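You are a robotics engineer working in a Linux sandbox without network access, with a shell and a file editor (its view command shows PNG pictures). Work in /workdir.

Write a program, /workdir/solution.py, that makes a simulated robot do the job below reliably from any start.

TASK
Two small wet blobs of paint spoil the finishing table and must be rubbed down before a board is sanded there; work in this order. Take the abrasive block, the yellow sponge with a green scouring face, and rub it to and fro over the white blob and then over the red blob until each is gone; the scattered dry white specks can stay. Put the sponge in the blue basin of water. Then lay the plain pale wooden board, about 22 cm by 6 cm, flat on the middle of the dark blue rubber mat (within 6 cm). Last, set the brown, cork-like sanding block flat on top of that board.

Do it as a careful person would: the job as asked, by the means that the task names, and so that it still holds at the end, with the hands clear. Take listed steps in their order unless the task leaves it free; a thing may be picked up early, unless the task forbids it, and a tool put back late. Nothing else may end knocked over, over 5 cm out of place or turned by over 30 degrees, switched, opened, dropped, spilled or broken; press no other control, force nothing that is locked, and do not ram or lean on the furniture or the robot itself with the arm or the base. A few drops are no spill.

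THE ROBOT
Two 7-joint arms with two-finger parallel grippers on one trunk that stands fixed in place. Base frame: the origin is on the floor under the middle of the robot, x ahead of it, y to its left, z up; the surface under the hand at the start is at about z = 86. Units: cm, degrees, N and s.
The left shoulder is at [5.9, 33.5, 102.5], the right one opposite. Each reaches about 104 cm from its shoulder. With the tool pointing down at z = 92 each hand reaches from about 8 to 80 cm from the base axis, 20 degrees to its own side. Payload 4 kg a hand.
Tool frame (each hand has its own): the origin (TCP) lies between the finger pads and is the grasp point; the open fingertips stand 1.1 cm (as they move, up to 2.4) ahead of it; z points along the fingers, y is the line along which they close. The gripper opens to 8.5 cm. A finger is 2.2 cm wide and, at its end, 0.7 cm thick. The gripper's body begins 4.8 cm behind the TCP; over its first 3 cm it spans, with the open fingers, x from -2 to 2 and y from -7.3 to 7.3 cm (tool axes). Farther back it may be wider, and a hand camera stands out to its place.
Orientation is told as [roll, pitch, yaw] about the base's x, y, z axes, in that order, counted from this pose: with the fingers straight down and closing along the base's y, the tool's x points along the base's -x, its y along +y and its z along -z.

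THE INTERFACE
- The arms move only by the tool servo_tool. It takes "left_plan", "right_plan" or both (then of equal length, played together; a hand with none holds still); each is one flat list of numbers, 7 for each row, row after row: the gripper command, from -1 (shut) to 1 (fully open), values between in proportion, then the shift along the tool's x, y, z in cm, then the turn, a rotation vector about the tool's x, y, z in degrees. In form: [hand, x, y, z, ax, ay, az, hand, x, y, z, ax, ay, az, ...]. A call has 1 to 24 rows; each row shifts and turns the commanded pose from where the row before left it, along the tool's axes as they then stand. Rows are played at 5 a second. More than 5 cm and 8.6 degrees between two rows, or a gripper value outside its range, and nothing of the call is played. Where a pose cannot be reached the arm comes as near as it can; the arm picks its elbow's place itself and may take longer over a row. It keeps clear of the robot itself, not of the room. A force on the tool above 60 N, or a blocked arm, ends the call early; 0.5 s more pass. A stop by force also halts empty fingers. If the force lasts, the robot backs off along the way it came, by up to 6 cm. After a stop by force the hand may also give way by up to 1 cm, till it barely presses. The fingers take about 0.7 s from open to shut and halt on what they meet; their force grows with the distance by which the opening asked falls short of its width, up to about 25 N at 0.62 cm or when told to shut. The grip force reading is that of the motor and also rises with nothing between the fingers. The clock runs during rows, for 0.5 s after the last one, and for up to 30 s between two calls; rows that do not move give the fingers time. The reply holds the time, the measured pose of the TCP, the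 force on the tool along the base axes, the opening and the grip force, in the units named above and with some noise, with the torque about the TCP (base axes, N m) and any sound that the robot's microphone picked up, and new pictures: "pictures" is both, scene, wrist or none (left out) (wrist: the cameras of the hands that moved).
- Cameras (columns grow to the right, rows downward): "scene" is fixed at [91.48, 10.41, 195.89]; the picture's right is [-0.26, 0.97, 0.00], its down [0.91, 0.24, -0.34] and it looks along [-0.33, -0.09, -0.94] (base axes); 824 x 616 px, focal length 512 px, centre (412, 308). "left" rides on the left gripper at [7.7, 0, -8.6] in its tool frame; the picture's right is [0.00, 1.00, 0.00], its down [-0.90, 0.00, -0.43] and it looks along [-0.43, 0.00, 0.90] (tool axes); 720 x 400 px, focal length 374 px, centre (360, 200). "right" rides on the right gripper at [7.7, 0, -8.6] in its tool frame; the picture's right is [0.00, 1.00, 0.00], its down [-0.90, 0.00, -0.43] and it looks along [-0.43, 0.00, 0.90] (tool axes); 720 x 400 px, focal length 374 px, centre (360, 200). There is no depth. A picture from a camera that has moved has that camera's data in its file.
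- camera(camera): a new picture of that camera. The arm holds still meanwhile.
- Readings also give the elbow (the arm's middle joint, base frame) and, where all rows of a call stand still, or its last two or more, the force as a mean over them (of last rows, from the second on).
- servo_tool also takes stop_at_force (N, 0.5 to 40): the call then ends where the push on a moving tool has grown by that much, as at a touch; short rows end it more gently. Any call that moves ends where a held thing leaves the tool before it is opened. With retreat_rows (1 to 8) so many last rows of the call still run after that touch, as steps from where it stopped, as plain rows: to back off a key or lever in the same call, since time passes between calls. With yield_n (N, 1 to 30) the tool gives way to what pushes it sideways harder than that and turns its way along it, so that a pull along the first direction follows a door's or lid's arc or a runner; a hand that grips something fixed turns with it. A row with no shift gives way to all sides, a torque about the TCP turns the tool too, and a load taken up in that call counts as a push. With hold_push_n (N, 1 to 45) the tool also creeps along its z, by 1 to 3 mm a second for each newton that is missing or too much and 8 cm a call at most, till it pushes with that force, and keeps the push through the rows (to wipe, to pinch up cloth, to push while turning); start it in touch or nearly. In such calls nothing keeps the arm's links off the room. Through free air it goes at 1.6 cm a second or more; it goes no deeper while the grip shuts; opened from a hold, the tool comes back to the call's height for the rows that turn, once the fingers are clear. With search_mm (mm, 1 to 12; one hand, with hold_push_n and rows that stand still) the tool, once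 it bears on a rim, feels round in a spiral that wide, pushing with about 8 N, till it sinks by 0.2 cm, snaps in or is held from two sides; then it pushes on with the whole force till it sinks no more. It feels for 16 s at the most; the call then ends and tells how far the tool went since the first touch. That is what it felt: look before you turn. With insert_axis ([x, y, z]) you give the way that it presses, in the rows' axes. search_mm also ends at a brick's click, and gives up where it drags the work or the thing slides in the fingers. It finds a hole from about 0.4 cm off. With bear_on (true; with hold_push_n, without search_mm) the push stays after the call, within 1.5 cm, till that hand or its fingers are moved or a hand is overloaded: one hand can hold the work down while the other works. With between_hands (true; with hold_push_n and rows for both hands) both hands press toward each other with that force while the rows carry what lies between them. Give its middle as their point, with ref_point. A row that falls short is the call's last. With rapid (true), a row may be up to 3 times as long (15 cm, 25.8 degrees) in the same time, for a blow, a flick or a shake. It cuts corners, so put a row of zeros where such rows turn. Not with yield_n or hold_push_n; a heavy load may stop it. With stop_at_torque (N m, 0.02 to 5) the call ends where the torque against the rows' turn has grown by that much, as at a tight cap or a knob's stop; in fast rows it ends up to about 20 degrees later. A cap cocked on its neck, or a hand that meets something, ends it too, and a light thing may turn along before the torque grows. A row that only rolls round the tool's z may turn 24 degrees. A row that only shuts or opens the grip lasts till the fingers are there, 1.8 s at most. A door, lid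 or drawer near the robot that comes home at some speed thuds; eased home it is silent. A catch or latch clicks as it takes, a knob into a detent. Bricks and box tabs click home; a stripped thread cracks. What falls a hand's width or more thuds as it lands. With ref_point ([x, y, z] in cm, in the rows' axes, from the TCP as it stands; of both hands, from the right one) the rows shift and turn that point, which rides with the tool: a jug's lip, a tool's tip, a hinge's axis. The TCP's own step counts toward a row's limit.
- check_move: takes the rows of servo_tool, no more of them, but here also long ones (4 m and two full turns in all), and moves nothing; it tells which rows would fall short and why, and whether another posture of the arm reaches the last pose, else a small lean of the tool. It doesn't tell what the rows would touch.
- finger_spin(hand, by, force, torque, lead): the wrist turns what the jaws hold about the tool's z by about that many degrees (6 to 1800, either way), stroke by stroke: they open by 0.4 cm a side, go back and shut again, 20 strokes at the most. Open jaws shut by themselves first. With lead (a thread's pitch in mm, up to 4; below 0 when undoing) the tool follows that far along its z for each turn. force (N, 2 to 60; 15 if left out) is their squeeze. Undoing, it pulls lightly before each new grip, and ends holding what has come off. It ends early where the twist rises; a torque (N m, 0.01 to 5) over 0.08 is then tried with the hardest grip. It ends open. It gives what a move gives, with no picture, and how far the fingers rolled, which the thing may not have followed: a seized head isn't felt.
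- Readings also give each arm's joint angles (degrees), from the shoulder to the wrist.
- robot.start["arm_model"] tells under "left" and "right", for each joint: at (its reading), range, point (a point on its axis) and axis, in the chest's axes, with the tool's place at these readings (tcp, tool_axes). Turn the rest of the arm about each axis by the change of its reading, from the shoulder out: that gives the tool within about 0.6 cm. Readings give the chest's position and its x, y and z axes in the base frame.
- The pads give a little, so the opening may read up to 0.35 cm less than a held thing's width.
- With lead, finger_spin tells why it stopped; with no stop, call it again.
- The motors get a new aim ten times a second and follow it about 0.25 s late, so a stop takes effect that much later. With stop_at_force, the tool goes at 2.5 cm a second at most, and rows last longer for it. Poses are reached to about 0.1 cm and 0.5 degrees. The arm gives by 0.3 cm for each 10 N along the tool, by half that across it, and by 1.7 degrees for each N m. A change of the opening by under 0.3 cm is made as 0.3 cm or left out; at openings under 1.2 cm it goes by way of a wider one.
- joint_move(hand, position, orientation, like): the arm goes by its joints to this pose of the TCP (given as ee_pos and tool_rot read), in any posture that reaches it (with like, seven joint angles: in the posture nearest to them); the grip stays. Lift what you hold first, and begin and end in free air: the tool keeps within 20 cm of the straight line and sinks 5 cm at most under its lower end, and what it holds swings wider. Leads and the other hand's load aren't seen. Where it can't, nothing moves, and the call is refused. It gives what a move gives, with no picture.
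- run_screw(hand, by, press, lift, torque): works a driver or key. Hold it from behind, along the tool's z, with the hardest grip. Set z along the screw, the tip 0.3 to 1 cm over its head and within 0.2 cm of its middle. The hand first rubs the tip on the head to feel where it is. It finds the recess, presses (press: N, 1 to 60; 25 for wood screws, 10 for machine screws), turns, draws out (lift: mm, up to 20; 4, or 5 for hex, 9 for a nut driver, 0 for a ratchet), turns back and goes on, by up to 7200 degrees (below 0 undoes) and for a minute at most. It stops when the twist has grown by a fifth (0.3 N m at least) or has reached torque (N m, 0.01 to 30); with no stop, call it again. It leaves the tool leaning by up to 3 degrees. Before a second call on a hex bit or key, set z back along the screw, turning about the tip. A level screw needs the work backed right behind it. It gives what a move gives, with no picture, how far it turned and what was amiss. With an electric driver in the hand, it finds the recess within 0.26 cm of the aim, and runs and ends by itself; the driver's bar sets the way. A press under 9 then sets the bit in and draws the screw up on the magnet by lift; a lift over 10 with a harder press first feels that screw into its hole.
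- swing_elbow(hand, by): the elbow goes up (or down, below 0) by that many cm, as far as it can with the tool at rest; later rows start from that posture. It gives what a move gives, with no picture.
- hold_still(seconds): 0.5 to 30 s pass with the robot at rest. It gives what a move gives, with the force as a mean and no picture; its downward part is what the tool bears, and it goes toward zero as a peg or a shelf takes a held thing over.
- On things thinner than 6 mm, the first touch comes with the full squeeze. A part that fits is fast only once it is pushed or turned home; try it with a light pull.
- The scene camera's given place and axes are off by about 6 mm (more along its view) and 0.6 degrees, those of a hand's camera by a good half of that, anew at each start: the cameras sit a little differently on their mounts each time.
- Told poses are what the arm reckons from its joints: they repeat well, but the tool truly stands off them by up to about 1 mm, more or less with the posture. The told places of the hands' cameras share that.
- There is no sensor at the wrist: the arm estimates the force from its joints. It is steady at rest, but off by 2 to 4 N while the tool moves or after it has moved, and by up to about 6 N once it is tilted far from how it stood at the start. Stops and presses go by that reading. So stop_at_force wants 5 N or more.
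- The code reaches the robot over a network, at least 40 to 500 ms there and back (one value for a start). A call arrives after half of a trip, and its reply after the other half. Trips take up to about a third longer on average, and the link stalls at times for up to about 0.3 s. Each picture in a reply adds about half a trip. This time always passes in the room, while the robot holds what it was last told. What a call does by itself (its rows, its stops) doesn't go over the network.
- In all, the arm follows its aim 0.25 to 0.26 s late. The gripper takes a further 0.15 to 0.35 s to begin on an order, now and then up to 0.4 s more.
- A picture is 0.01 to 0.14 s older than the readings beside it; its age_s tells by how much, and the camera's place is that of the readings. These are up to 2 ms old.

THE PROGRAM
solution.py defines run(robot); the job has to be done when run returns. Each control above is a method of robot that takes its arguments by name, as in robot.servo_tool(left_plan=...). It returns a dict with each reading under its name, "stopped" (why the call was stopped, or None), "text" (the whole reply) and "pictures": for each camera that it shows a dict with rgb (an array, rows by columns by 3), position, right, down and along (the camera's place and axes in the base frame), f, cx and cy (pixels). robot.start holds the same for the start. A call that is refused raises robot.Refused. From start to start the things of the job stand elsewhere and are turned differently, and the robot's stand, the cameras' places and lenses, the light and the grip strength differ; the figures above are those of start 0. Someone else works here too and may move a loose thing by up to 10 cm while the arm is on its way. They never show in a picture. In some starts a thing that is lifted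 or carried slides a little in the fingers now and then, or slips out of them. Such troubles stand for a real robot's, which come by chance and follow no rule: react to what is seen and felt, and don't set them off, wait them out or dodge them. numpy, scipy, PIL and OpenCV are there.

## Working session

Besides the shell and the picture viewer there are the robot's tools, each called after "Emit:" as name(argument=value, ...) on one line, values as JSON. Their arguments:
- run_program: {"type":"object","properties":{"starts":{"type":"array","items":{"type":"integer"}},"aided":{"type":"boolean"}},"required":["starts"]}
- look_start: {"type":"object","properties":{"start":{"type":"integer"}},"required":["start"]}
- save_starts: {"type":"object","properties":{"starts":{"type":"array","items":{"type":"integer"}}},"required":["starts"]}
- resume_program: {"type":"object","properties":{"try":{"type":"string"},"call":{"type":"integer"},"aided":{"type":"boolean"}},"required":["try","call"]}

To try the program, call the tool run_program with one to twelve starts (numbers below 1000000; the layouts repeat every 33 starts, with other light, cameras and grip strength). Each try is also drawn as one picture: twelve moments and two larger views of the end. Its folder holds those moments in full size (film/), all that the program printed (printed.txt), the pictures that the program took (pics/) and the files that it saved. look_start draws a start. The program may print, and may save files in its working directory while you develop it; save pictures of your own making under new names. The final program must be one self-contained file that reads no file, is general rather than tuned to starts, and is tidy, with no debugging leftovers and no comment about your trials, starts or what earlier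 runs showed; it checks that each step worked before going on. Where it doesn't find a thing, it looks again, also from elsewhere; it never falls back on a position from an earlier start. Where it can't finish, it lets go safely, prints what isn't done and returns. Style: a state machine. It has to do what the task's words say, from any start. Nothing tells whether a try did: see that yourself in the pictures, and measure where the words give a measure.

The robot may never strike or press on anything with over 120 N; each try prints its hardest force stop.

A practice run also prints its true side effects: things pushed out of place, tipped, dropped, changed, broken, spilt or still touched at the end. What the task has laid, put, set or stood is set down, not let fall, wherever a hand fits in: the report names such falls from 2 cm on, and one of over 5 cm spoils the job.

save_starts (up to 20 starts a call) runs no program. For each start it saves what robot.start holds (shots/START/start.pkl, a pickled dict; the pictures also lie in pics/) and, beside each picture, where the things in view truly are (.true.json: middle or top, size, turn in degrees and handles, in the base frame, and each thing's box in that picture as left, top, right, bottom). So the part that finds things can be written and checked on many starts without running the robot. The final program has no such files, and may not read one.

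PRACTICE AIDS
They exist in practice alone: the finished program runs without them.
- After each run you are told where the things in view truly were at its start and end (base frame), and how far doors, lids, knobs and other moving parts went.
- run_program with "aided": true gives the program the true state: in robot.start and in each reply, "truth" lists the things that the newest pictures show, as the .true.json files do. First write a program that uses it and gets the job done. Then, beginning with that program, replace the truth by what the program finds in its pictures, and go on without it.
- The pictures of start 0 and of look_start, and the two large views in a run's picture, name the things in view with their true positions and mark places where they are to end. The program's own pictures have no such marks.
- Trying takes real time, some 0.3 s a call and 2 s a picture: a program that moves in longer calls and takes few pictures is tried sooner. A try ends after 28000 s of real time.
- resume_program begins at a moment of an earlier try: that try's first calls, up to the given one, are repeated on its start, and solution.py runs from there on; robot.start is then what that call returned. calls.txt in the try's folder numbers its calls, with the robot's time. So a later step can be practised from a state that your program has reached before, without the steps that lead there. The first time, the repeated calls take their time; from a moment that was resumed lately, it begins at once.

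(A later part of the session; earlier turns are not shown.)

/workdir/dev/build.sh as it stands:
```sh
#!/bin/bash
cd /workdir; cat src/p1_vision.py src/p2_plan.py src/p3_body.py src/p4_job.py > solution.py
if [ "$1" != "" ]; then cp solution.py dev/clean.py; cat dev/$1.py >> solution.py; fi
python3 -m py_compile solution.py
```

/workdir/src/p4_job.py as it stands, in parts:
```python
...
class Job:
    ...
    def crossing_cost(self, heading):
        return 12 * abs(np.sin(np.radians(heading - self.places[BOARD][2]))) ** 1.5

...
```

```bash
cd /workdir && cat src/p2_plan.py
```

```text
# ---------------------------------------------------------------- planning

OPEN = 8.5
SPONGE_SQUEEZE = 3.6
HAND_LENGTH = 31.0
SAFE_HEIGHT = TABLE + 26
LOW_CARRY, HIGH_CARRY = 4.3, 10.3

# Balls (x, y, z, radius) in the tool frame that roughly fill the open hand and its camera.
HAND_BALLS = np.array([[0, 4.8, -0.5, 1.1], [0, -4.8, -0.5, 1.1], [0, 5.5, -5.5, 1.9], [0, -5.5, -5.5, 1.9],
                       [0, 0, -10, 4.0], [0, 0, -17, 4.7], [0, 0, -24, 4.7], [0, 0, -HAND_LENGTH, 6.0],
                       [7.7, 2.5, -10, 2.5], [7.7, -2.5, -10, 2.5]])
TRUNK_BALLS = np.array([[0, 0, z, 4.0] for z in range(80, 171, 8)])


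def tool_axes(poses):
    """The tool's axes, as columns, for one or many poses."""
    poses = np.asarray(poses, float)
    (ahead, left), tilt = axes(poses[..., 3]), np.radians(poses[..., 4])
    c, s = np.cos(tilt), np.sin(tilt)
    return np.stack([at_height(ahead * c[..., None], s), at_height(-left, 0.0),
                     at_height(ahead * s[..., None], -c)], -1)


def pose_with(point, at, heading, tilt):
    """The pose in which a base-frame point lies at `at` in the tool frame."""
    pose = np.array([*point, heading, tilt], float)
    pose[:3] -= tool_axes(pose) @ at
    return pose


def raised(pose, by):
    return pose + [0, 0, by, 0, 0]


def tip_reach(opening):
    return float(np.interp(opening, [0, 3.7, 4.6, 6.4, OPEN], [2.4, 2.25, 2.15, 1.7, 1.1]))


def tip_depth(opening, tilt):
    """How far the fingertips stand below the TCP."""
    return tip_reach(opening) * np.cos(np.radians(tilt)) + 1.15 * np.sin(np.radians(tilt))


def grip_pose(thing, xy, base, heading, tilt):
    """The pose that grips a thing whose middle is at xy and whose underside is at `base`."""
    opening = SPONGE_SQUEEZE if thing is SPONGE else thing.width
    tips_above = 0.25 if thing is BOARD else 0.9
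    behind = (tip_reach(opening) - 1.2) * np.sin(np.radians(tilt))
    xy = np.asarray(xy[:2]) - behind * axes(heading)[0]
    return np.array([*xy, base + tips_above + tip_depth(opening, tilt), heading, tilt])


def look_pose(thing, xy, base, heading, tilt):
    """The pose from which the empty hand's camera looks squarely at a thing."""
    return pose_with([*xy[:2], base + thing.height], [-2.5, 0, 14.5], heading, tilt)


class Arm:
    """An arm's kinematics, for many postures at once."""

    def __init__(self, start, hand):
        model = start["arm_model"][hand]
        chest, origin = np.array(start["chest axes"]).T, np.array(start["chest position"])
        self.at, self.limits = np.radians(model["at"]), np.radians(model["range"]).T
        self.points = np.array(model["point"]) @ chest.T + origin
        self.spins = np.array(model["axis"]) @ chest.T
        self.spins /= np.linalg.norm(self.spins, axis=1, keepdims=True)
        self.cross = np.array([np.cross(np.eye(3), spin) for spin in self.spins])
        self.tcp, self.tool = chest @ model["tcp"] + origin, chest @ np.array(model["tool_axes"]).T
        self.shoulder = self.points[1]
        self.post = np.array([[*self.points[0, :2], self.shoulder[2] - drop, 6.0] for drop in (0, 9, 18)])

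    def forward(self, joints):
        """TCP, tool axes, and the point and axis of each joint."""
        turn, shift = np.tile(np.eye(3), (len(joints), 1, 1)), np.zeros((len(joints), 3))
        points, spins = np.empty((2, len(joints), 7, 3))
        for i, cross in enumerate(self.cross):
            points[:, i], spins[:, i] = turn @ self.points[i] + shift, turn @ self.spins[i]
            angle = (joints[:, i] - self.at[i])[:, None, None]
            turn = turn @ (np.eye(3) + np.sin(angle) * cross + (1 - np.cos(angle)) * (cross @ cross))
            shift = points[:, i] - turn @ self.points[i]
        return turn @ self.tcp + shift, turn @ self.tool, points, spins

    def step(self, joints, poses, free=1.0, damping=1.0):
        """The least joint motion toward the poses, as the servo makes it, and the error before it."""
        tcp, tool, points, spins = self.forward(joints)
        twist = Rotation.from_matrix(tool_axes(poses) @ tool.transpose(0, 2, 1)).as_rotvec()
        error = np.concatenate([poses[:, :3] - tcp, 30 * twist], 1)
        rates = np.concatenate([np.cross(spins, tcp[:, None] - points), 30 * spins], 2) * np.reshape(free, (-1, 1))
        square_rates = rates.transpose(0, 2, 1) @ rates + damping * np.eye(6)
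        change = (rates @ np.linalg.solve(square_rates, error[..., None]))[..., 0]
        change /= np.maximum(1, np.abs(change).max(1, keepdims=True) / 0.5)
        return joints + change, np.linalg.norm(error, axis=1)

    def postures(self, poses):
        """Elbow-up postures for each pose: several elbow swings, with the wrist either way."""
        swings = np.radians([-60, -30, 0, 30, 60])
        poses = np.repeat(poses, len(swings), axis=0)
        out = self.wrist(poses) - self.shoulder
        joints = np.tile(np.radians([0, 30, 0, 90, 0, 55, 0]), (len(poses), 1))
        joints[:, 0] = np.arctan2(out[:, 1], out[:, 0]) * np.sign(self.spins[0, 2])
        joints[:, 2] = np.resize(swings, len(poses))
        for i in range(24):
            joints, _ = self.step(joints, poses, [1, 1, i > 19, 1, 1, 1, 1], 20.0 if i < 12 else 1.0)
        flipped = joints * [1, 1, 1, 1, 1, -1, 1] + np.radians([0, 0, 0, 0, 180, 0, 180])
        return wrap(np.stack([joints, flipped], 1), 2 * np.pi).reshape(-1, 2 * len(swings), 7)

    def wrist(self, poses):
        return poses[..., :3] - HAND_LENGTH * tool_axes(poses)[..., 2]

    def drawn_in(self, pose, reach=68.0):
        """A free-air pose, moved toward the shoulder until the arm reaches it with ease."""
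        out = self.wrist(pose) - self.shoulder
        level = np.hypot(*out[:2])
        excess = max(0.0, level - np.sqrt(max(reach ** 2 - out[2] ** 2, 0.0)))
        return pose - np.array([*out[:2] * excess / level, 0, 0, 0])

    def overhead(self, pose):
        """The pose at a safe height from which a lower one is entered."""
        return self.drawn_in(raised(pose, max(0.0, SAFE_HEIGHT - pose[2])))

    def balls(self, joints):
        """Balls that fill the arm from the upper arm to the palm."""
        tcp, _, points, _ = self.forward(joints)
        shoulder, elbow, wrist = points[:, 1], points[:, 3], points[:, 5]
        centres = [(shoulder + elbow) / 2, elbow, (elbow + wrist) / 2, wrist,
                   0.35 * tcp + 0.65 * wrist, 0.75 * tcp + 0.25 * wrist]
        return at_height(np.stack(centres, 1), np.array([5.5, 6.5, 5.0, 6.5, 5.0, 7.0]))


class Room:
    """What the arm has to keep clear of: the known things, and all else that is not bare table."""

    def __init__(self, camera, things):
        self.things, self.eye = things, camera.position
        self.view = view = camera.top_view((-30, 140, -110, 110), TABLE, 0.5)
        clutter = ~view.brown()
        for thing, place in things:
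            corners = self.on_table(box_corners(thing, place, TABLE, 1.5))
            pixels = np.round((corners - view.origin) / view.cell)[:, ::-1].astype(np.int32)
            clutter &= cv2.fillConvexPoly(np.ones(clutter.shape, np.uint8), cv2.convexHull(pixels), 0) > 0
        clutter = cv2.morphologyEx(clutter.astype(np.uint8), cv2.MORPH_OPEN, view.disc(1.0))
        self.clutter = view.smooth(np.where(view.seen, cv2.dilate(clutter, view.disc(1.5)), 0.5), 1.5)

    def on_table(self, points):
        """Where the scene camera sees the table behind these points."""
        stretch = (self.eye[2] - TABLE) / np.maximum(self.eye[2] - points[..., 2:], 1)
        return self.eye[:2] + (points[..., :2] - self.eye[:2]) * stretch

    def risk(self, balls, ignore=()):
        """How likely each ball is to meet something."""
        height = balls[..., 2] - balls[..., 3] - TABLE
        risk = self.view.sample(self.clutter, self.on_table(balls[..., :3])) * ramp(height, 24, 0) ** 3
        for thing, place in self.things:
            if thing not in ignore:
                gap = gap_to(thing, place, balls[..., :2])
                gap = (np.abs(gap + 0.3) - 0.3 if thing is BASIN else gap) - balls[..., 3]
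                risk = risk + 2 * ramp(np.maximum(gap, 1.5 * (height - thing.height)), 2.0, -1.5) ** 2
        return risk


def waypoints(routes):
    """Poses closely spaced along routes of key poses; the first axis runs along the way."""
    way = [routes[:, 0]]
    for leg in range(routes.shape[1] - 1):
        change = routes[:, leg + 1] - routes[:, leg]
        count = max(np.linalg.norm(change[:, :3], axis=1).max() / 5, np.abs(change[:, 3:]).max() / 12, 1)
        way += [routes[:, leg] + share * change for share in np.linspace(0, 1, int(np.ceil(count)) + 1)[1:]]
    return np.array(way)


def ball_gaps(balls, others):
    apart = np.linalg.norm(balls[..., None, :3] - others[..., None, :, :3], axis=-1)
    return (apart - balls[..., None, 3] - others[..., None, :, 3]).min((-1, -2))


class Planner:
    """Rates an arm's routes by playing them through on its model."""

    def __init__(self, arm, room, joints, other_arm):
        self.arm, self.room, self.joints = arm, room, joints
        self.fixed = np.concatenate([TRUNK_BALLS, other_arm])

    def clearance_cost(self, routes, load=None, loaded_from=0, ignore=()):
        """How close the hand, and its load from a key pose on, come to the things about."""
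        way = waypoints(routes)
        centres = way[..., None, :3] + HAND_BALLS[:, :3] @ np.swapaxes(tool_axes(way), -1, -2)
        cost = self.room.risk(at_height(centres, HAND_BALLS[:, 3]), ignore).max(0).sum(-1)
        if load is not None:
            way = waypoints(routes[:, loaded_from:])
            rim = spread(way[..., [0, 1, 3]], outline(load, 2)[0])
            under = way[..., 2:3] - grip_pose(load, (0, 0), 0.0, 0.0, 0.0)[2]
            cost += self.room.risk(at_height(at_height(rim, under), 0.0), ignore).max(0).sum(-1) / 2
        return cost

    def posture_cost(self, joints):
        arm = self.arm
        margin = np.degrees(np.minimum(joints - arm.limits[0], arm.limits[1] - joints))
        margin[:, 3] = np.minimum(margin[:, 3] + 8, np.degrees(joints[:, 3]) - 12)
        balls = arm.balls(joints)
        gap = np.minimum(ball_gaps(balls, self.fixed), ball_gaps(balls[:, 3:], arm.post))
        elbow = balls[:, 1, 2] - TABLE
        cost = 3 * ramp(margin, 24, 4) ** 2 @ np.ones(7) + 4 * ramp(gap, 9, 1) ** 2 + 2 * ramp(elbow, 34, 14) ** 2
        cost += self.room.risk(balls[:, :3]).sum(-1)
        return np.where((margin.min(1) < 3) | (gap < 1) | (elbow < 14), np.inf, cost)

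    def motion_cost(self, routes, joints):
        """The cost of the postures on each route, beginning with the given ones."""
        cost = np.full(len(routes), np.inf)
        alive, worst, effort = np.arange(len(routes)), np.zeros(len(routes)), np.zeros(len(routes))
        for index, poses in enumerate(waypoints(routes)):
            before = joints
            for _ in range(3):
                joints, error = self.arm.step(joints, poses[alive])
            swing = np.degrees(np.abs(joints - before))
            effort += swing.sum(1) / 900
            now = self.posture_cost(joints) + 3 * ramp(swing.max(1), 14, 35) ** 2
            worst = np.maximum(worst, now) if index else np.where(now < np.inf, now / 2, 10.0)
            keep = np.isfinite(worst) & (error < 0.6)
            alive, joints, worst, effort = alive[keep], joints[keep], worst[keep], effort[keep]
            if not len(alive):
                break
        cost[alive] = worst + effort
        return cost

    def rate_onward(self, routes, cost):
        """The total cost of routes that begin at the present pose."""
        return cost + self.motion_cost(routes, np.tile(self.joints, (len(routes), 1)))

    def rate_afresh(self, routes, cost, most=140):
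        """The total cost of routes whose first posture is free, and the best such posture for each."""
        stretch = np.linalg.norm(self.arm.wrist(waypoints(routes)) - self.arm.shoulder, axis=-1)
        promise = cost + 3 * ramp(stretch.max(0), 69, 73) ** 2 + 3 * ramp(stretch.min(0), 36, 26) ** 2
        promise[(stretch.max(0) > 72.8) | (stretch.min(0) < 26)] = np.inf
        chosen = np.argsort(promise)[:min(most, np.isfinite(promise).sum())]
        total, first = np.full(len(routes), np.inf), np.zeros((len(routes), 7))
        if len(chosen):
            entries, which = np.unique(routes[chosen, 0], axis=0, return_inverse=True)
            postures = self.arm.postures(entries)[which.ravel()]
            joints = postures.reshape(-1, 7)
            costs = self.motion_cost(np.repeat(routes[chosen], postures.shape[1], axis=0), joints)
            costs += np.degrees(np.abs(joints - self.joints)).sum(1) / 900
            costs[~np.isfinite(self.posture_cost(joints))] = np.inf
            costs = costs.reshape(len(chosen), -1)
            total[chosen] = cost[chosen] + costs.min(1)
            first[chosen] = postures[np.arange(len(chosen)), costs.argmin(1)]
        return total, first
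```

```bash
cd /workdir && cat src/p3_body.py
```

```text
# ---------------------------------------------------------------- moving

class Lost(Trouble):
    """The held thing has left the hand."""


class Body:
    """The robot's calls, with the commanded pose and the load of each hand."""

    def __init__(self, robot):
        self.robot, self.reading = robot, dict(robot.start)
        self.arms = {hand: Arm(robot.start, hand) for hand in HANDS}
        self.opening, self.load = dict.fromkeys(HANDS, OPEN), dict.fromkeys(HANDS)
        self.pose, self.aim = {}, {}
        self.scene_offset = np.zeros(3)
        for hand in HANDS:
            self.take_bearings(hand)

    def call(self, control, **arguments):
        try:
            reply = getattr(self.robot, control)(**arguments)
        except self.robot.Refused as refusal:
            raise Trouble(f"{control} was refused: {refusal}") from refusal
        self.reading.update(reply)
        return reply

    def joints(self, hand):
        return np.radians(self.reading[f"{hand}_joint angles"])

    def measured(self, hand):
        turn = Rotation.from_euler("xyz", self.reading[f"{hand}_tool_rot"], degrees=True).as_matrix()
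        return np.array(self.reading[f"{hand}_ee_pos"], float), turn * [-1, 1, -1]

    def take_bearings(self, hand):
        """Takes the measured pose for the commanded one."""
        position, tool = self.aim[hand] = self.measured(hand)
        heading, tilt = np.degrees(np.arctan2([tool[0, 1], tool[2, 0]], [-tool[1, 1], -tool[2, 2]]))
        self.pose[hand] = np.array([*position, heading, tilt])

    def aim_at(self, hand, pose):
        self.pose[hand] = np.array(pose, float)
        self.aim[hand] = self.pose[hand][:3], tool_axes(pose)

    def check_arrival(self, hand):
        (position, tool), (aim, aim_tool) = self.measured(hand), self.aim[hand]
        turn = np.degrees(Rotation.from_matrix(tool.T @ aim_tool).magnitude())
        if np.linalg.norm(position - aim) > 1.3 or turn > 4:
            self.take_bearings(hand)
            raise Trouble(f"the {hand} hand fell short of its pose")

    def holds(self, hand, thing):
        opening, force = self.reading[f"{hand}_opening"], self.reading[f"{hand}_grip_force"]
        if thing is SPONGE:
            return force > 2.5 and opening < SPONGE_SQUEEZE + 1
        return force > 5 and abs(opening - thing.width) < 0.7

    def check_load(self, hand):
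        thing = self.load[hand]
        if thing is not None and not self.holds(hand, thing):
            self.load[hand] = None
            raise Lost(f"the {thing.name} has left the hand")

    def play(self, hand, poses, **options):
        """One servo call through the poses; gives the reason if it was stopped."""
        rows = []
        for pose in poses:
            position, tool = self.aim[hand]
            turn = Rotation.from_matrix(tool.T @ tool_axes(pose)).as_rotvec(degrees=True)
            rows += [2 * self.opening[hand] / OPEN - 1, *tool.T @ (pose[:3] - position), *turn]
            self.aim_at(hand, pose)
        try:
            return self.call("servo_tool", **{f"{hand}_plan": [float(v) for v in rows]}, **options)["stopped"]
        except Trouble:
            self.take_bearings(hand)
            raise

    def steps_to(self, hand, keys, pace):
        poses = [self.pose[hand]]
        for key in keys:
            start, change = poses[-1], key - poses[-1]
            count = max(np.linalg.norm(change[:3]) / pace, np.hypot(*change[3:]) / min(2.4 * pace, 7), 1)
            poses += [start + share * change for share in np.linspace(0, 1, int(np.ceil(count)) + 1)[1:]]
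        return poses[1:]

    def glide(self, hand, *keys, pace=3.0):
        """Moves through key poses at `pace` cm a row."""
        poses = self.steps_to(hand, keys, pace)
        for first in range(0, len(poses), 24):
            stopped = self.play(hand, poses[first:first + 24])
            if stopped:
                self.take_bearings(hand)
            self.check_load(hand)
            if stopped:
                raise Trouble(stopped)
            self.check_arrival(hand)

    def lower(self, hand, z, force):
        """Goes slowly down to z or to a touch; gives the height of the touch, or None."""
        poses = self.steps_to(hand, [raised(self.pose[hand], z - self.pose[hand][2])], 0.35)
        for first in range(0, len(poses), 24):
            stopped = self.play(hand, poses[first:first + 24], stop_at_force=force)
            if stopped:
                self.aim_at(hand, raised(self.pose[hand], self.measured(hand)[0][2] - self.pose[hand][2]))
            self.check_load(hand)
            if stopped:
                return self.pose[hand][2]
        return None

    def jump(self, hand, pose, joints):
        """Goes by the joints to a high pose, in the given posture."""
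        orientation = Rotation.from_matrix(tool_axes(pose) * [-1, 1, -1]).as_euler("xyz", degrees=True)
        reply = self.call("joint_move", hand=hand, position=pose[:3].tolist(),
                          orientation=orientation.tolist(), like=np.degrees(joints).tolist())
        if reply["stopped"]:
            self.take_bearings(hand)
            raise Trouble(reply["stopped"])
        self.aim_at(hand, pose)
        self.check_arrival(hand)

    def set_opening(self, hand, opening):
        self.opening[hand] = opening
        self.play(hand, [self.pose[hand]] * 2)

    def release(self, hand, opening=OPEN):
        self.load[hand] = None
        self.set_opening(hand, opening)

    def upward_force(self, hand):
        reply = self.call("hold_still", seconds=0.6)
        return reply.get(f"{hand}_mean force", reply[f"{hand}_wrist_force"])[2]

    def rise(self, hand):
        """Goes straight up out of what is about, then to a safe height."""
        pose = self.pose[hand]
        if pose[2] < SAFE_HEIGHT - 1:
            clear = raised(pose, np.clip(TABLE + 14 - pose[2], 0, 12))
            self.glide(hand, self.arms[hand].drawn_in(clear, 71.5), self.arms[hand].overhead(pose))

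    def park(self, hand):
        """Takes the hand up and aside, out of the scene camera's and the other arm's way."""
        arm = self.arms[hand]
        pose = np.array([arm.shoulder[0] + 26, arm.shoulder[1] * 1.35, TABLE + 36, 0, 0])
        if np.linalg.norm(self.pose[hand][:3] - pose[:3]) > 2:
            self.rise(hand)
            postures = arm.postures(pose[None])[0]
            self.jump(hand, pose, postures[np.abs(postures[:, [2, 4, 6]]).sum(1).argmin()])

    def picture(self, name):
        """A new picture of the scene camera or of a hand's camera."""
        camera = Camera(self.call("camera", camera=name)["pictures"][name])
        if name == "scene":
            camera.position = camera.position + self.scene_offset
        for hand in HANDS:
            for part in self.parts(hand, name == "scene") if name in (hand, "scene") else ():
                camera.hide(part)
        return camera

    def parts(self, hand, whole_arm):
        """Point sets whose hulls cover the fingers and the load, and the arm if asked for."""
        position, tool = self.measured(hand)
        half = self.reading[f"{hand}_opening"] / 2
        finger = np.concatenate([lattice([-1.5, 1.5], [half - 0.5, half + 1.3], [tip_reach(2 * half) + 0.4]),
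                                 lattice([-2.4, 2.4], [half - 0.5, 8.0], [-3.0, -5.0])])
        parts = [position + (finger * [1, side, 1]) @ tool.T for side in (-1, 1)]
        thing, pose = self.load[hand], self.pose[hand]
        if thing is not None:
            held_at = grip_pose(thing, (0, 0), 0.0, pose[3], pose[4])
            parts.append(box_corners(thing, [*pose[:2] - held_at[:2], pose[3]], pose[2] - held_at[2], 0.9))
        if whole_arm:
            points = self.arms[hand].forward(self.joints(hand)[None])[2][0]
            chain = [points[1], points[3], points[5], position - 9 * tool[:, 2],
                     position + tool @ [5.5, 0, -10]]
            ball = np.concatenate([np.eye(3), -np.eye(3), lattice(*[[-0.58, 0.58]] * 3)]) * 6.0
            parts += [np.concatenate([a + ball, b + ball]) for a, b in zip(chain, chain[1:])]
        return parts
```

```bash
cd /workdir && cat src/p4_job.py
```

```text
# ---------------------------------------------------------------- the job

BLOB = Thing("blob", 5.5, 5.5, 0.3, 2.75, ())
BASIN_FLOOR = TABLE + 0.3
HOVER = 4.5
TURNS = np.arange(-195.0, 196.0, 15.0)
CARRIES = (LOW_CARRY, HIGH_CARRY)
SPONGE_TILTS = (0, 12, 24, 35)
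TILTS = (0, 15, 30, 40, 48, 55)

# Ends of the strokes, along and across the sponge: a middle lane and one on either side.
STROKES = np.array([[3, 0], [-3, 0], [3, 0], [-3, 0], [3, 1.5], [-3, 1.5], [3, 1.5], [-3, 0],
                    [3, -1.5], [-3, -1.5], [3, -1.5], [-3, 0], [0, 0]], float)

Plan = namedtuple("Plan", "cost hand route joints")


def shifted(pose, offsets):
    """The pose moved level by offsets along and across its heading."""
    return [np.array([*xy, *pose[2:]]) for xy in spread(pose[[0, 1, 3]], np.asarray(offsets, float))]


def side_look(xy, z, heading, tilt, side):
    """The pose from which the camera sees a point beside the hand's load."""
    return pose_with([*xy[:2], z], [0.5, 13 * side, 13], heading, tilt)


class Job:
    """The state machine: each state does one step, checks it and names the next state."""

    ATTEMPTS = 8

    def __init__(self, robot):
        self.body = Body(robot)
        self.places, self.blobs = {}, {}
        self.room = self.hand = self.taken_from = None
        self.to_do = ["rub the white blob away", "rub the red blob away", "put the sponge in the basin",
                      "lay the board on the mat", "set the sanding block on the board"]

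    def run(self):
        state, failures = self.find_blobs, {}
        while state is not None:
            print(f"{self.body.reading['t']:.0f} s: {state.__name__}")
            try:
                state = state()
            except Trouble as trouble:
                print(f"  trouble: {trouble}")
                count = failures[state.__name__] = failures.get(state.__name__, 0) + 1
                state = self.recover(state, count) if count < self.ATTEMPTS else None
        self.stand_clear()
        print("Not done: " + "; ".join(self.to_do) if self.to_do else "The job is done.")

    def recover(self, state, failures):
        """Frees the hand after a failed step, and names the state to go on with."""
        hand = self.hand
        try:
            if hand is not None and self.body.load[hand] is not None:
                if failures % 3:
                    self.body.glide(hand, self.lifted(LOW_CARRY), pace=1.5)
                    return state
                self.put_back()
            elif hand is not None:
                self.body.release(hand)
        except Trouble as trouble:
            print(f"  trouble: {trouble}")
            if self.body.load[hand] is not None:
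                return state
        return {self.rub_white: self.take_sponge, self.rub_red: self.take_sponge,
                self.dunk_sponge: self.check_sponge, self.lay_board: self.take_board,
                self.set_block: self.take_block}.get(state, state)

    def stand_clear(self):
        for hand in HANDS:
            try:
                if self.body.load[hand] is not None:
                    self.put_back()
                self.body.park(hand)
            except Trouble as trouble:
                print(f"  trouble: {trouble}")

    def tick_off(self, word):
        self.to_do = [step for step in self.to_do if word not in step]

    # ---- finding things

    def base_under(self, thing, xy):
        """The height on which the thing would lie at xy."""
        base = TABLE
        for support in {BOARD: (MAT,), BLOCK: (MAT, BOARD), SPONGE: (MAT, BOARD)}.get(thing, ()):
            place = self.places.get(support)
            if place is not None and gap_to(support, place, np.asarray(xy[:2])) < 0:
                base = self.base_under(support, place) + support.height
        if thing is SPONGE and BASIN in self.places and distance(self.places[BASIN], xy) < BASIN.corner:
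            base = BASIN_FLOOR
        return base

    def spot(self, camera, thing, near, within=14.0):
        return find_thing(camera, thing, near, within, self.base_under(thing, near))

    def glance(self, *things):
        """Follows things that have been moved, in a new scene picture."""
        camera = self.body.picture("scene")
        for thing in things:
            place = self.spot(camera, thing, self.places[thing]) if thing in self.places else None
            if place is not None:
                self.places[thing] = place

    def survey(self, *needed):
        """Parks both arms and finds the things on the table; gives the scene picture."""
        for hand in HANDS:
            self.body.park(hand)
        camera = self.body.picture("scene")
        before, self.places = self.places, {}
        for thing in (MAT, BASIN, BOARD, BLOCK, SPONGE):
            if thing is SPONGE and not any("sponge" in step for step in self.to_do):
                continue
            place = self.spot(camera, thing, before[thing]) if thing in before else None
            place = find_thing(camera, thing) if place is None else place
            if place is not None:
                self.places[thing] = place
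        self.room = Room(camera, list(self.places.items()))
        for thing in needed:
            if thing not in self.places:
                self.places[thing] = self.search(thing.name, lambda view, sought=thing: find_thing(view, sought))
        return camera

    def search(self, name, finder):
        """Looks over the table with the hand cameras until the finder has something."""
        for xy in lattice([42, 66, 88], [0, 30, -30]):
            result = finder(self.peek(xy, 38))
            if result is not None:
                self.body.park(self.hand)
                return result
        raise Trouble(f"the {name} is not to be seen")

    def peek(self, xy, away):
        """A hand camera's picture of a point on the table."""
        poses = [pose_with([*xy, TABLE], [7.7 - 0.38 * away, 0, 0.92 * away - 8.6], heading, tilt)
                 for heading in range(-90, 91, 30) for tilt in (20, 35, 50)]
        plans = []
        for hand in HANDS:
            routes = np.array([[self.body.arms[hand].overhead(pose), pose] for pose in poses])
            planner = self.planner(hand)
            plans += self.plans_from(hand, planner, routes, planner.clearance_cost(routes))
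        self.enter(plans)
        return self.body.picture(self.hand)

    # ---- planning

    def planner(self, hand, extra=()):
        other = HANDS[1 - HANDS.index(hand)]
        other_arm = self.body.arms[other]
        balls = np.concatenate([other_arm.post, other_arm.balls(self.body.joints(other)[None])[0]])
        self.room.things = [*self.places.items(), *extra]
        return Planner(self.body.arms[hand], self.room, self.body.joints(hand), balls)

    @staticmethod
    def plans_from(hand, planner, routes, cost, most=140):
        total, joints = planner.rate_afresh(routes, cost, most)
        return [Plan(total[i], hand, routes[i], joints[i]) for i in np.flatnonzero(np.isfinite(total))]

    def pick_keys(self, hand, thing, heading, tilt):
        """Key poses from overhead to the grip on a thing."""
        place = self.places[thing]
        base = self.base_under(thing, place)
        look, grip = look_pose(thing, place, base, heading, tilt), grip_pose(thing, place, base, heading, tilt)
        return [self.body.arms[hand].overhead(look), look, raised(grip, HOVER), grip]

    def haul_plans(self, thing, target, base, heading_cost, most=140):
        """Ways to take a thing to a target; `heading_cost` rates its direction there."""
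        plans, yaw = [], self.places[thing][2]
        for hand in HANDS:
            routes, extra = [], []
            for heading, tilt in lattice([yaw, yaw + 180], TILTS):
                keys = self.pick_keys(hand, thing, heading, tilt)
                for turn, carry in lattice(TURNS, CARRIES):
                    end = grip_pose(thing, target, base, heading + turn, tilt)
                    height = grip_pose(thing, target, TABLE + carry, heading, tilt)[2]
                    routes.append(keys + [raised(keys[-1], height - keys[-1][2]), raised(end, height - end[2]), end,
                                          look_pose(thing, target, base, heading + turn, tilt)])
                    extra.append((tilt / 55) ** 2 + 0.04 * carry + heading_cost(heading + turn))
            routes, planner = np.array(routes), self.planner(hand)
            cost = planner.clearance_cost(routes, thing, 3, (thing, MAT, BOARD)) + extra
            plans += self.plans_from(hand, planner, routes, cost, most)
        return plans

    def wet_stops(self):
        """Where the sponge still has to go: (place, base, height at which it gets there)."""
        stops = [(self.blobs[colour], TABLE, LOW_CARRY) for colour in PAINTS if colour in self.blobs]
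        return stops + [(self.places[BASIN], BASIN_FLOOR, HIGH_CARRY)]

    @staticmethod
    def sponge_keys(start, stops, heading):
        """Key poses that take the sponge from a pose down on each of the stops."""
        keys = [start]
        for xy, base, carry in stops:
            down = grip_pose(SPONGE, xy, base, heading, start[4])
            over = raised(down, TABLE + carry - base)
            keys += [raised(keys[-1], over[2] - keys[-1][2]), over, down]
        return keys[1:]

    def sponge_plans(self):
        plans, yaw = [], self.places[SPONGE][2]
        for hand in HANDS:
            routes = []
            for heading, tilt in lattice([yaw, yaw + 180], SPONGE_TILTS):
                keys = self.pick_keys(hand, SPONGE, heading, tilt)
                routes += [keys + self.sponge_keys(keys[-1], self.wet_stops(), heading + turn) for turn in TURNS[1::2]]
            routes, planner = np.array(routes), self.planner(hand)
            cost = planner.clearance_cost(routes, ignore=(SPONGE,)) + 1.5 * routes[:, 0, 4] / 35
            plans += self.plans_from(hand, planner, routes, cost)
        return plans

    def choose_onward(self, routes, extra_cost, sequels=None, extra_things=(), ignore=()):
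        """The index of the best route for the loaded hand; sequels have to be in reach after them."""
        planner, thing, routes = self.planner(self.hand, extra_things), self.body.load[self.hand], np.array(routes)
        cost = planner.clearance_cost(routes, thing, 1, (thing, *ignore)) + extra_cost
        total = planner.rate_onward(routes, cost)
        if sequels is not None:
            total = np.minimum(total + 5, planner.rate_onward(np.concatenate([routes, sequels], 1), cost))
        if not np.isfinite(total.min()):
            raise Trouble(f"no way on with the {thing.name}")
        return int(total.argmin())

    # ---- taking and setting down

    def enter(self, plans):
        """Takes the best plan's hand to its second key pose, and gives that plan."""
        refusal = Trouble("no arm reaches")
        for plan in sorted(plans, key=lambda plan: plan.cost)[:8]:
            self.hand = plan.hand
            self.body.park(HANDS[1 - HANDS.index(plan.hand)])
            self.body.rise(plan.hand)
            try:
                self.body.jump(plan.hand, plan.route[0], plan.joints)
            except Trouble as trouble:
                refusal = trouble
                continue
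            self.body.glide(plan.hand, plan.route[1])
            return plan
        raise refusal

    def take(self, thing, plans):
        """Looks at the thing from ever closer, grips it and lifts it a little."""
        heading, tilt = self.enter(plans).route[1, 3:]
        body, hand, expected = self.body, self.hand, self.places[thing]
        for look in range(4):
            seen = self.spot(body.picture(hand), thing, self.places[thing])
            if seen is None:
                raise Trouble(f"the hand camera does not see the {thing.name}")
            before, self.places[thing] = self.places[thing], seen
            if distance(seen, expected) > 5 or abs(wrap(seen[2] - expected[2], 180)) > 15:
                raise Trouble(f"the {thing.name} is not where it was")
            base = self.base_under(thing, seen)
            grip = grip_pose(thing, seen, base, heading + wrap(seen[2] - heading, 180), tilt)
            body.glide(hand, raised(grip, HOVER), pace=2.0)
            if look and distance(seen, before) < 1.0:
                break
        if thing is BOARD:
            grip = self.feel_for_table(grip, base)
        else:
            touch = body.lower(hand, grip[2], 7)
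            if touch is not None and touch > grip[2] + 0.5:
                raise Trouble(f"a finger met something above the {thing.name}")
        body.glide(hand, grip, pace=0.5)
        body.set_opening(hand, SPONGE_SQUEEZE if thing is SPONGE else 0.0)
        if not body.holds(hand, thing):
            raise Trouble(f"the fingers did not close on the {thing.name}")
        body.load[hand], self.taken_from = thing, grip
        body.glide(hand, self.lifted(LOW_CARRY), pace=1.0)

    def feel_for_table(self, grip, base):
        """Touches down beside a thin thing with open fingers; gives the grip pose that follows."""
        expected = base + tip_depth(OPEN, grip[4])
        touch = self.body.lower(self.hand, expected - 0.7, 6)
        if touch is not None and touch > expected + 0.9:
            touch = self.body.lower(self.hand, expected - 0.7, 8)
        if touch is None:
            return grip
        if touch > expected + 0.9:
            raise Trouble("a finger met something above the table")
        return raised(grip, touch - expected - 0.1)

    def lifted(self, carry):
        """The present pose with the load's underside at least `carry` above the table."""
        pose = self.body.pose[self.hand]
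        height = grip_pose(self.body.load[self.hand], pose, TABLE + carry, *pose[3:])[2]
        return raised(pose, max(0.0, height - pose[2]))

    def set_down(self, rest, slack, opening=OPEN):
        """Lowers the load until it bears at the height `rest`, or at most `slack` higher, and lets go."""
        body, hand = self.body, self.hand
        name = body.load[hand].name
        touch = body.lower(hand, rest - 0.9, 6)
        if touch is not None and touch > rest + 0.6:
            touch = body.lower(hand, rest - 0.9, 9)
        if touch is None:
            raise Trouble(f"nothing bears the {name}")
        if touch > rest + slack:
            raise Trouble(f"the {name} met something on the way down")
        body.release(hand, opening)
        body.glide(hand, raised(body.pose[hand], HOVER), pace=1.2)

    def put_back(self):
        """Sets the load down where it was taken from."""
        body, hand = self.body, self.hand
        body.glide(hand, self.lifted(LOW_CARRY), pace=1.5)
        pose = body.pose[hand]
        turn = wrap(self.taken_from[3] - pose[3], 180)
        body.glide(hand, np.array([*self.taken_from[:2], pose[2], pose[3] + turn, pose[4]]), pace=2.0)
        body.lower(hand, self.taken_from[2] - 0.9, 7)
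        body.release(hand)
        body.glide(hand, raised(body.pose[hand], HOVER), pace=1.2)

    # ---- rubbing

    def press_sponge(self, rub):
        """Presses the sponge on the table with the fingertips clear of it; gives the pose for that."""
        body, hand = self.body, self.hand
        body.glide(hand, raised(rub, 2.2), pace=2.0)
        free = body.upward_force(hand)
        for depth in (-0.15, 0.1, 0.3, 0.5):
            touch = body.lower(hand, rub[2] - depth, 16)
            if touch is not None and touch > rub[2] + 1.5:
                raise Trouble("the sponge met something above the table")
            if touch is not None or body.upward_force(hand) - free > 5:
                break
        return body.pose[hand]

    def rub(self, colour):
        """Rubs over a blob, looks, and rubs again while any of it is left."""
        body, hand, middle, paint = self.body, self.hand, self.blobs[colour], PAINTS[colour]
        self.glance(BLOCK, BOARD, MAT, BASIN)
        now, routes, sequels, extra = body.pose[hand], [], [], []
        for turn, carry, side in lattice(TURNS, CARRIES, [-1, 1]):
            down = grip_pose(SPONGE, middle, TABLE, now[3] + turn, now[4])
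            over = raised(down, carry)
            routes.append([now, self.lifted(carry), over, down, *shifted(down, STROKES[[4, 5, 9, 10]]), down, over,
                           side_look(middle, TABLE, *down[3:], side)])
            sequels.append(self.sponge_keys(routes[-1][-1], self.wet_stops()[1:], down[3]))
            extra.append(0.04 * carry)
        others = [(BLOB, [*xy, 0]) for other, xy in self.blobs.items() if other != colour]
        route = routes[self.choose_onward(routes, extra, np.array(sequels), others)]
        over, down, look = route[2], route[3], route[-1]
        body.glide(hand, *route[1:3], pace=2.0)
        offset, passes = np.zeros(2), 2
        for round_number in range(6):
            shift = np.array([*offset, 0, 0, 0])
            body.glide(hand, over + shift, pace=2.0)
            pressed = self.press_sponge(down + shift)
            body.glide(hand, *shifted(pressed, np.tile(STROKES, (passes, 1))), pace=1.6)
            body.glide(hand, over + shift, pace=1.5)
            body.glide(hand, look, pace=2.0)
            left = paint_left(body.picture(hand), paint, middle)
            if left is None:
                raise Trouble(f"the place of the {colour} blob is hidden")
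            left = self.new_paint(colour, left, down)
            print(f"  {len(left)} points of {colour} paint left")
            if round_number and not len(left):
                break
            passes = 1
            offset = np.zeros(2) if not len(left) else np.median(left, axis=0) - middle
            offset *= min(1.0, 3.5 / max(np.hypot(*offset), 1e-6))
        else:
            print(f"  traces of {colour} paint do not rub off")
        del self.blobs[colour]
        self.tick_off(colour)

    def new_paint(self, colour, points, down):
        """Those points that lie where the sponge may have left paint, and not on a thing."""
        swept = Thing("swept", 17.0, 11.0, 0.0, 2.0, ())
        keep = gap_to(swept, [*self.blobs[colour], down[3]], points) < 0
        for thing, place in self.places.items():
            if thing is not SPONGE:
                keep &= gap_to(thing, place, points) > 2 + thing.height
        return points[keep]

    # ---- states

    def find_blobs(self):
        """Finds the blobs, measures them from close by and sets the scene camera right by them."""
        scene = self.survey()
        rough = {colour: find_blob(scene, paint) for colour, paint in PAINTS.items()}
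        offsets, camera = [], None
        if all(xy is not None for xy in rough.values()):
            camera = self.peek(np.mean(list(rough.values()), axis=0), 30)
        for colour, paint in PAINTS.items():
            xy = None
            if rough[colour] is not None:
                xy = None if camera is None else find_blob(camera, paint, rough[colour])
                xy = find_blob(self.peek(rough[colour], 28), paint, rough[colour]) if xy is None else xy
            if xy is None:
                xy = self.search(f"{colour} blob", lambda view, sought=paint: find_blob(view, sought))
            else:
                offsets.append(xy - rough[colour])
            self.blobs[colour] = xy
        if offsets:
            self.body.scene_offset[:2] += np.mean(offsets, axis=0)
        return self.take_sponge

    def take_sponge(self):
        self.survey(SPONGE, BASIN)
        self.take(SPONGE, self.sponge_plans())
        if "white" in self.blobs:
            return self.rub_white
        return self.rub_red if "red" in self.blobs else self.dunk_sponge

    def rub_white(self):
        self.rub("white")
        return self.rub_red

    def rub_red(self):
        self.rub("red")
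        return self.dunk_sponge

    def dunk_sponge(self):
        body, hand = self.body, self.hand
        self.glance(BASIN)
        for _ in range(3):
            now, basin = body.pose[hand], self.places[BASIN]
            routes = [[now, *self.sponge_keys(now, self.wet_stops(), now[3] + turn)] for turn in TURNS]
            route = routes[self.choose_onward(routes, np.abs(TURNS) / 200)]
            body.glide(hand, route[1], pace=2.0)
            body.glide(hand, route[2], pace=2.0)
            seen = self.spot(body.picture(hand), BASIN, basin)
            if seen is None:
                self.glance(BASIN)
            else:
                self.places[BASIN] = seen
            if distance(self.places[BASIN], basin) < 2.0:
                break
        down = grip_pose(SPONGE, self.places[BASIN], BASIN_FLOOR, *route[2][3:])
        body.glide(hand, raised(down, route[2][2] - down[2]), pace=1.5)
        self.set_down(down[2], 2.5, 7.6)
        body.glide(hand, raised(down, route[2][2] - down[2]), pace=1.2)
        body.release(hand)
        return self.check_sponge

    def check_sponge(self):
        scene = self.survey(BASIN)
        basin = self.places[BASIN]
        if not sponge_in_basin(scene, basin) and not sponge_in_basin(self.peek(basin[:2], 34), basin):
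            return self.take_sponge
        self.places.pop(SPONGE, None)
        self.tick_off("sponge")
        return self.take_board

    def take_board(self):
        self.survey(BOARD, MAT, BLOCK)
        middle, base = self.places[MAT], TABLE + MAT.height
        block_cost = np.full(12, 6.0)
        for plan in self.haul_plans(BLOCK, middle, base + BOARD.height, lambda heading: 0.0, 250):
            sector = round(plan.route[-1, 3] / 15) % 12
            block_cost[sector] = min(block_cost[sector], plan.cost)
        self.board_heading_cost = lambda heading: block_cost[round(heading / 15) % 12]
        self.take(BOARD, self.haul_plans(BOARD, middle, base, self.board_heading_cost))
        return self.lay_board

    def lay_board(self):
        body, hand, base = self.body, self.hand, TABLE + MAT.height
        self.glance(MAT, BLOCK, BASIN)
        for _ in range(3):
            now, middle, routes, extra = body.pose[hand], self.places[MAT], [], []
            inward = body.arms[hand].shoulder[:2] - middle[:2]
            for turn, carry, short in lattice(TURNS, CARRIES, [0, 2.5]):
                xy = middle[:2] + short * inward / np.hypot(*inward)
                end = grip_pose(BOARD, xy, base, now[3] + turn, now[4])
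                routes.append([now, self.lifted(carry), raised(end, TABLE + carry - base), end])
                extra.append(0.04 * carry + 0.6 * short + self.board_heading_cost(end[3]))
            route = routes[self.choose_onward(routes, extra, ignore=(MAT,))]
            body.glide(hand, route[1], pace=1.5)
            body.glide(hand, route[2], pace=2.0)
            self.glance(MAT)
            if distance(self.places[MAT], middle) < 2.0:
                break
        self.set_down(route[3][2], 1.5)
        self.places[BOARD] = route[3][[0, 1, 3]]
        body.glide(hand, look_pose(BOARD, self.places[BOARD], base, *route[3][3:]))
        return self.check_board

    def board_is_on_mat(self):
        return distance(self.places[BOARD], self.places[MAT]) < 5.0

    def check_board(self):
        self.survey(BOARD, MAT)
        if not self.board_is_on_mat():
            raise_ = None
            return self.take_board
        self.tick_off("lay the board")
        return self.take_block

    def take_block(self):
        self.survey(BLOCK, BOARD, MAT)
        if not self.board_is_on_mat():
            return self.take_board
        board = self.places[BOARD]
        top = self.base_under(BLOCK, board)
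        self.take(BLOCK, self.haul_plans(BLOCK, board, top, lambda heading: self.crossing_cost(heading)))
        return self.set_block

    def crossing_cost(self, heading):
        return 12 * abs(np.sin(np.radians(heading - self.places[BOARD][2]))) ** 1.5

    def set_block(self):
        body, hand = self.body, self.hand
        self.glance(BOARD, MAT)
        for _ in range(3):
            if not self.board_is_on_mat():
                self.put_back()
                return self.take_board
            now, board, routes, extra = body.pose[hand], self.places[BOARD], [], []
            top, aligned = self.base_under(BLOCK, board), now[3] + wrap(board[2] - now[3], 15)
            inward = np.sign(axes(board[2])[0] @ (body.arms[hand].shoulder[:2] - board[:2]))
            for turn, carry, side, short in lattice(TURNS, CARRIES, [-1, 1], [0, 2.5]):
                end = grip_pose(BLOCK, spread(board, np.array([[short * inward, 0]]))[0], top, aligned + turn, now[4])
                look = side_look(board, top, *end[3:], side)
                look = raised(look, max(0.0, self.lifted(carry)[2] - look[2]))
                routes.append([now, self.lifted(carry), look, raised(end, 2.5), end])
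                extra.append(0.04 * carry + 0.6 * short + self.crossing_cost(end[3]))
            route = routes[self.choose_onward(routes, extra, ignore=(MAT, BOARD))]
            body.glide(hand, route[1], pace=1.5)
            body.glide(hand, route[2], pace=2.0)
            seen = self.spot(body.picture(hand), BOARD, board)
            if seen is None:
                self.glance(BOARD)
            else:
                self.places[BOARD] = seen
            if distance(self.places[BOARD], board) < 2.5:
                break
        seen = self.places[BOARD]
        end = route[4] + [*seen[:2] - board[:2], 0, wrap(seen[2] - board[2], 180), 0]
        body.glide(hand, raised(end, 2.5), pace=1.5)
        self.set_down(end[2], 1.5)
        self.places[BLOCK] = end[[0, 1, 3]]
        body.glide(hand, look_pose(BLOCK, self.places[BLOCK], top, *end[3:]))
        return self.check_block

    def check_block(self):
        self.survey(BLOCK, BOARD, MAT)
        if gap_to(BOARD, self.places[BOARD], self.places[BLOCK][:2]) > -1.5:
            return self.take_block
        self.tick_off("sanding block")
        return None


def run(robot):
    Job(robot).run()
```

```bash
cd /workdir && python3 - <<'E'
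import re
p='src/p4_job.py'; s=open(p).read()
s=s.replace("            raise_ = None\n","")
s=s.replace("self.room = self.hand = self.taken_from = None","self.room = self.hand = self.taken_from = self.board_heading_cost = None")
s=s.replace("lambda heading: self.crossing_cost(heading)","self.crossing_cost")
open(p,'w').write(s)
E
dev/build.sh; cat dev/plan1.py; cat dev/mont.py; ls runs
```

```text
import sys,pickle,json,time
exec(open('solution.py').read())
np.set_printoptions(precision=0,suppress=True,linewidth=200)
NM={'grout sponge':SPONGE,'water basin':BASIN,'maple offcut':BOARD,'sanding mat':MAT,'sanding block':BLOCK}
def truth(t):
    if 'corners' in t:
        c=np.array(t['corners']); e=[c[1]-c[0],c[2]-c[1]]; e.sort(key=lambda v:-np.hypot(*v[:2]))
        return np.array([*t['centre'][:2],np.degrees(np.arctan2(e[0][1],e[0][0]))])
    return np.array([*t['centre'][:2],t['yaw']])
class R: pass
def setup(i):
    r=R(); r.start=pickle.load(open(f'shots/{i}/start.pkl','rb'))
    T={t['name']:t for t in json.load(open(f'shots/{i}/pics/000_scene.true.json'))['things']}
    j=Job(r); cam=Camera(r.start['pictures']['scene'])
    j.places={th:truth(T[n]) for n,th in NM.items()}
    j.blobs={c:find_blob(cam,p) for c,p in PAINTS.items()}
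    for h in HANDS:
        for part in j.body.parts(h,True): cam.hide(part)
    j.room=Room(cam,list(j.places.items()))
    j.room.clutter[~j.room.view.seen]*=0.3
    for h in HANDS:
        arm=j.body.arms[h]; pose=np.array([arm.shoulder[0] + 26, arm.shoulder[1] * 1.35, TABLE + 36, 0, 0])
        P=arm.postures(pose[None])[0]; j.body.reading[h+'_joint angles']=np.degrees(P[np.abs(P[:, [2, 4, 6]]).sum(1).argmin()])
    return j
def sh(pl):
    if not pl: return 'NONE',None
    p=min(pl,key=lambda p:p.cost); r=p.route
    return '%s c%.1f t%d h%d>%d z%d q%s'%(p.hand[0],p.cost,r[0,4],wrap(r[0,3]),wrap(r[0,3])+r[-1,3]-r[0,3],r[4,2]-86,np.degrees(p.joints).round().astype(int)[[0,2,4,5,6]].tolist()),p
if __name__=='__main__':
  for i in map(int,sys.argv[1:]):
    j=setup(i); t=time.time()
    a,_=sh(j.sponge_plans()); j.places.pop(SPONGE)
    mid=j.places[MAT]; bc=np.full(12,6.)
    for p in j.haul_plans(BLOCK,mid,88.3,lambda h:0.,250):
        k=round(p.route[-1,3]/15)%12; bc[k]=min(bc[k],p.cost)
    b,p=sh(j.haul_plans(BOARD,mid,86.4,lambda h:bc[round(h/15)%12]))
    c='-'
    if p:
        j.places[BOARD]=np.array([*mid[:2],p.route[-1,3]])
        c,_=sh(j.haul_plans(BLOCK,mid,88.3,j.crossing_cost))
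    print(i,a,'|',b,'|',c,'%.0fs'%(time.time()-t),flush=True)
import sys, cv2, numpy as np
def mont(files, out, cols=2, scale=1.0, labels=None):
    ims=[]
    for i,f in enumerate(files):
        im=cv2.imread(f) if isinstance(f,str) else f.copy()
        im=cv2.resize(im,None,fx=scale,fy=scale,interpolation=cv2.INTER_AREA if scale<1 else cv2.INTER_CUBIC)
        if labels: cv2.putText(im,str(labels[i]),(5,20),0,0.7,(0,255,255),2)
        ims.append(im)
    h=max(i.shape[0] for i in ims); w=max(i.shape[1] for i in ims)
    rows=(len(ims)+cols-1)//cols
    M=np.zeros((rows*h,cols*w,3),np.uint8)
    for i,im in enumerate(ims):
        M[i//cols*h:i//cols*h+im.shape[0], i%cols*w:i%cols*w+im.shape[1]]=im
    cv2.imwrite(out,M)
003_start28
004_start0
005_start0
006_start0
007_start0
```

Emit:
run_program(starts=[0])

```text
start 0: the program ran to its end; ended at 481 s after 204 calls; force stops 0; side effects: none; picture: runs/008_start0/film.png
truly, at the start (base frame, cm): grout sponge middle [37.1, 2.9, 87.6]; water basin middle [63.9, 28.3, 90.0], turned -4.0 degrees; maple offcut middle [59.8, -21.8, 86.9], turned -120.0 degrees; sanding mat middle [87.0, -11.5, 86.2], turned 102.0 degrees; sanding block middle [34.2, -7.4, 87.5], turned 0.0 degrees; caulking gun trigger middle [37.5, -30.4, 87.8], turned to -0.0 degrees (shut 0.0, open 20.0); tack cloth middle [31.8, 39.6, 86.3], its own corners [[39.0, 48.6, 86.4], [23.4, 46.9, 86.3], [24.8, 31.2, 86.3], [40.4, 32.9, 86.4]], 100% lying open; caulking gun middle [36.3, -36.3, 88.1], turned 10.0 degrees
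truly, at the end (base frame, cm): grout sponge middle [64.1, 28.1, 88.0]; water basin middle [63.9, 28.3, 90.0], turned -4.0 degrees; maple offcut middle [59.8, -21.8, 86.9], turned -120.0 degrees; sanding mat middle [87.0, -11.5, 86.2], turned 102.0 degrees; sanding block middle [34.2, -7.4, 87.5], turned 0.0 degrees; caulking gun middle [36.3, -36.3, 88.1], turned 10.0 degrees; tack cloth middle [31.8, 39.6, 86.3], its own corners [[39.0, 48.6, 86.4], [23.4, 46.9, 86.3], [24.8, 31.2, 86.3], [40.4, 32.9, 86.4]], 100% lying open; nozzle cap middle [34.9, -59.9, 88.8], turned 10.0 degrees; caulking gun trigger middle [37.5, -30.4, 87.8], turned to -0.0 degrees (shut 0.0, open 20.0)
truly, parts that move: caulking gun trigger turns from 0 (shut) to 20 (open) degrees: -0 at the start, -0 to -0 on the way, -0 at the end; plinth frame turns from -1 (shut) to 1 (open) degrees: -1 at the start, -1 to -1 on the way, -1 at the end
0 s: find_blobs
22 s: take_sponge
50 s: rub_white
  25 points of white paint left
  17 points of white paint left
  13 points of white paint left
  14 points of white paint left
  8 points of white paint left
  7 points of white paint left
  traces of white paint do not rub off
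223 s: rub_red
  0 points of red paint left
  0 points of red paint left
293 s: dunk_sponge
320 s: check_sponge
325 s: take_board
  trouble: the board is not where it was
340 s: take_board
  trouble: the board is not where it was
359 s: take_board
  trouble: the board is not where it was
378 s: take_board
  trouble: the board is not where it was
397 s: take_board
  trouble: the board is not where it was
416 s: take_board
  trouble: the board is not where it was
438 s: take_board
  trouble: the board is not where it was
457 s: take_board
  trouble: the board is not where it was
Not done: lay the board on the mat; set the sanding block on the board
```

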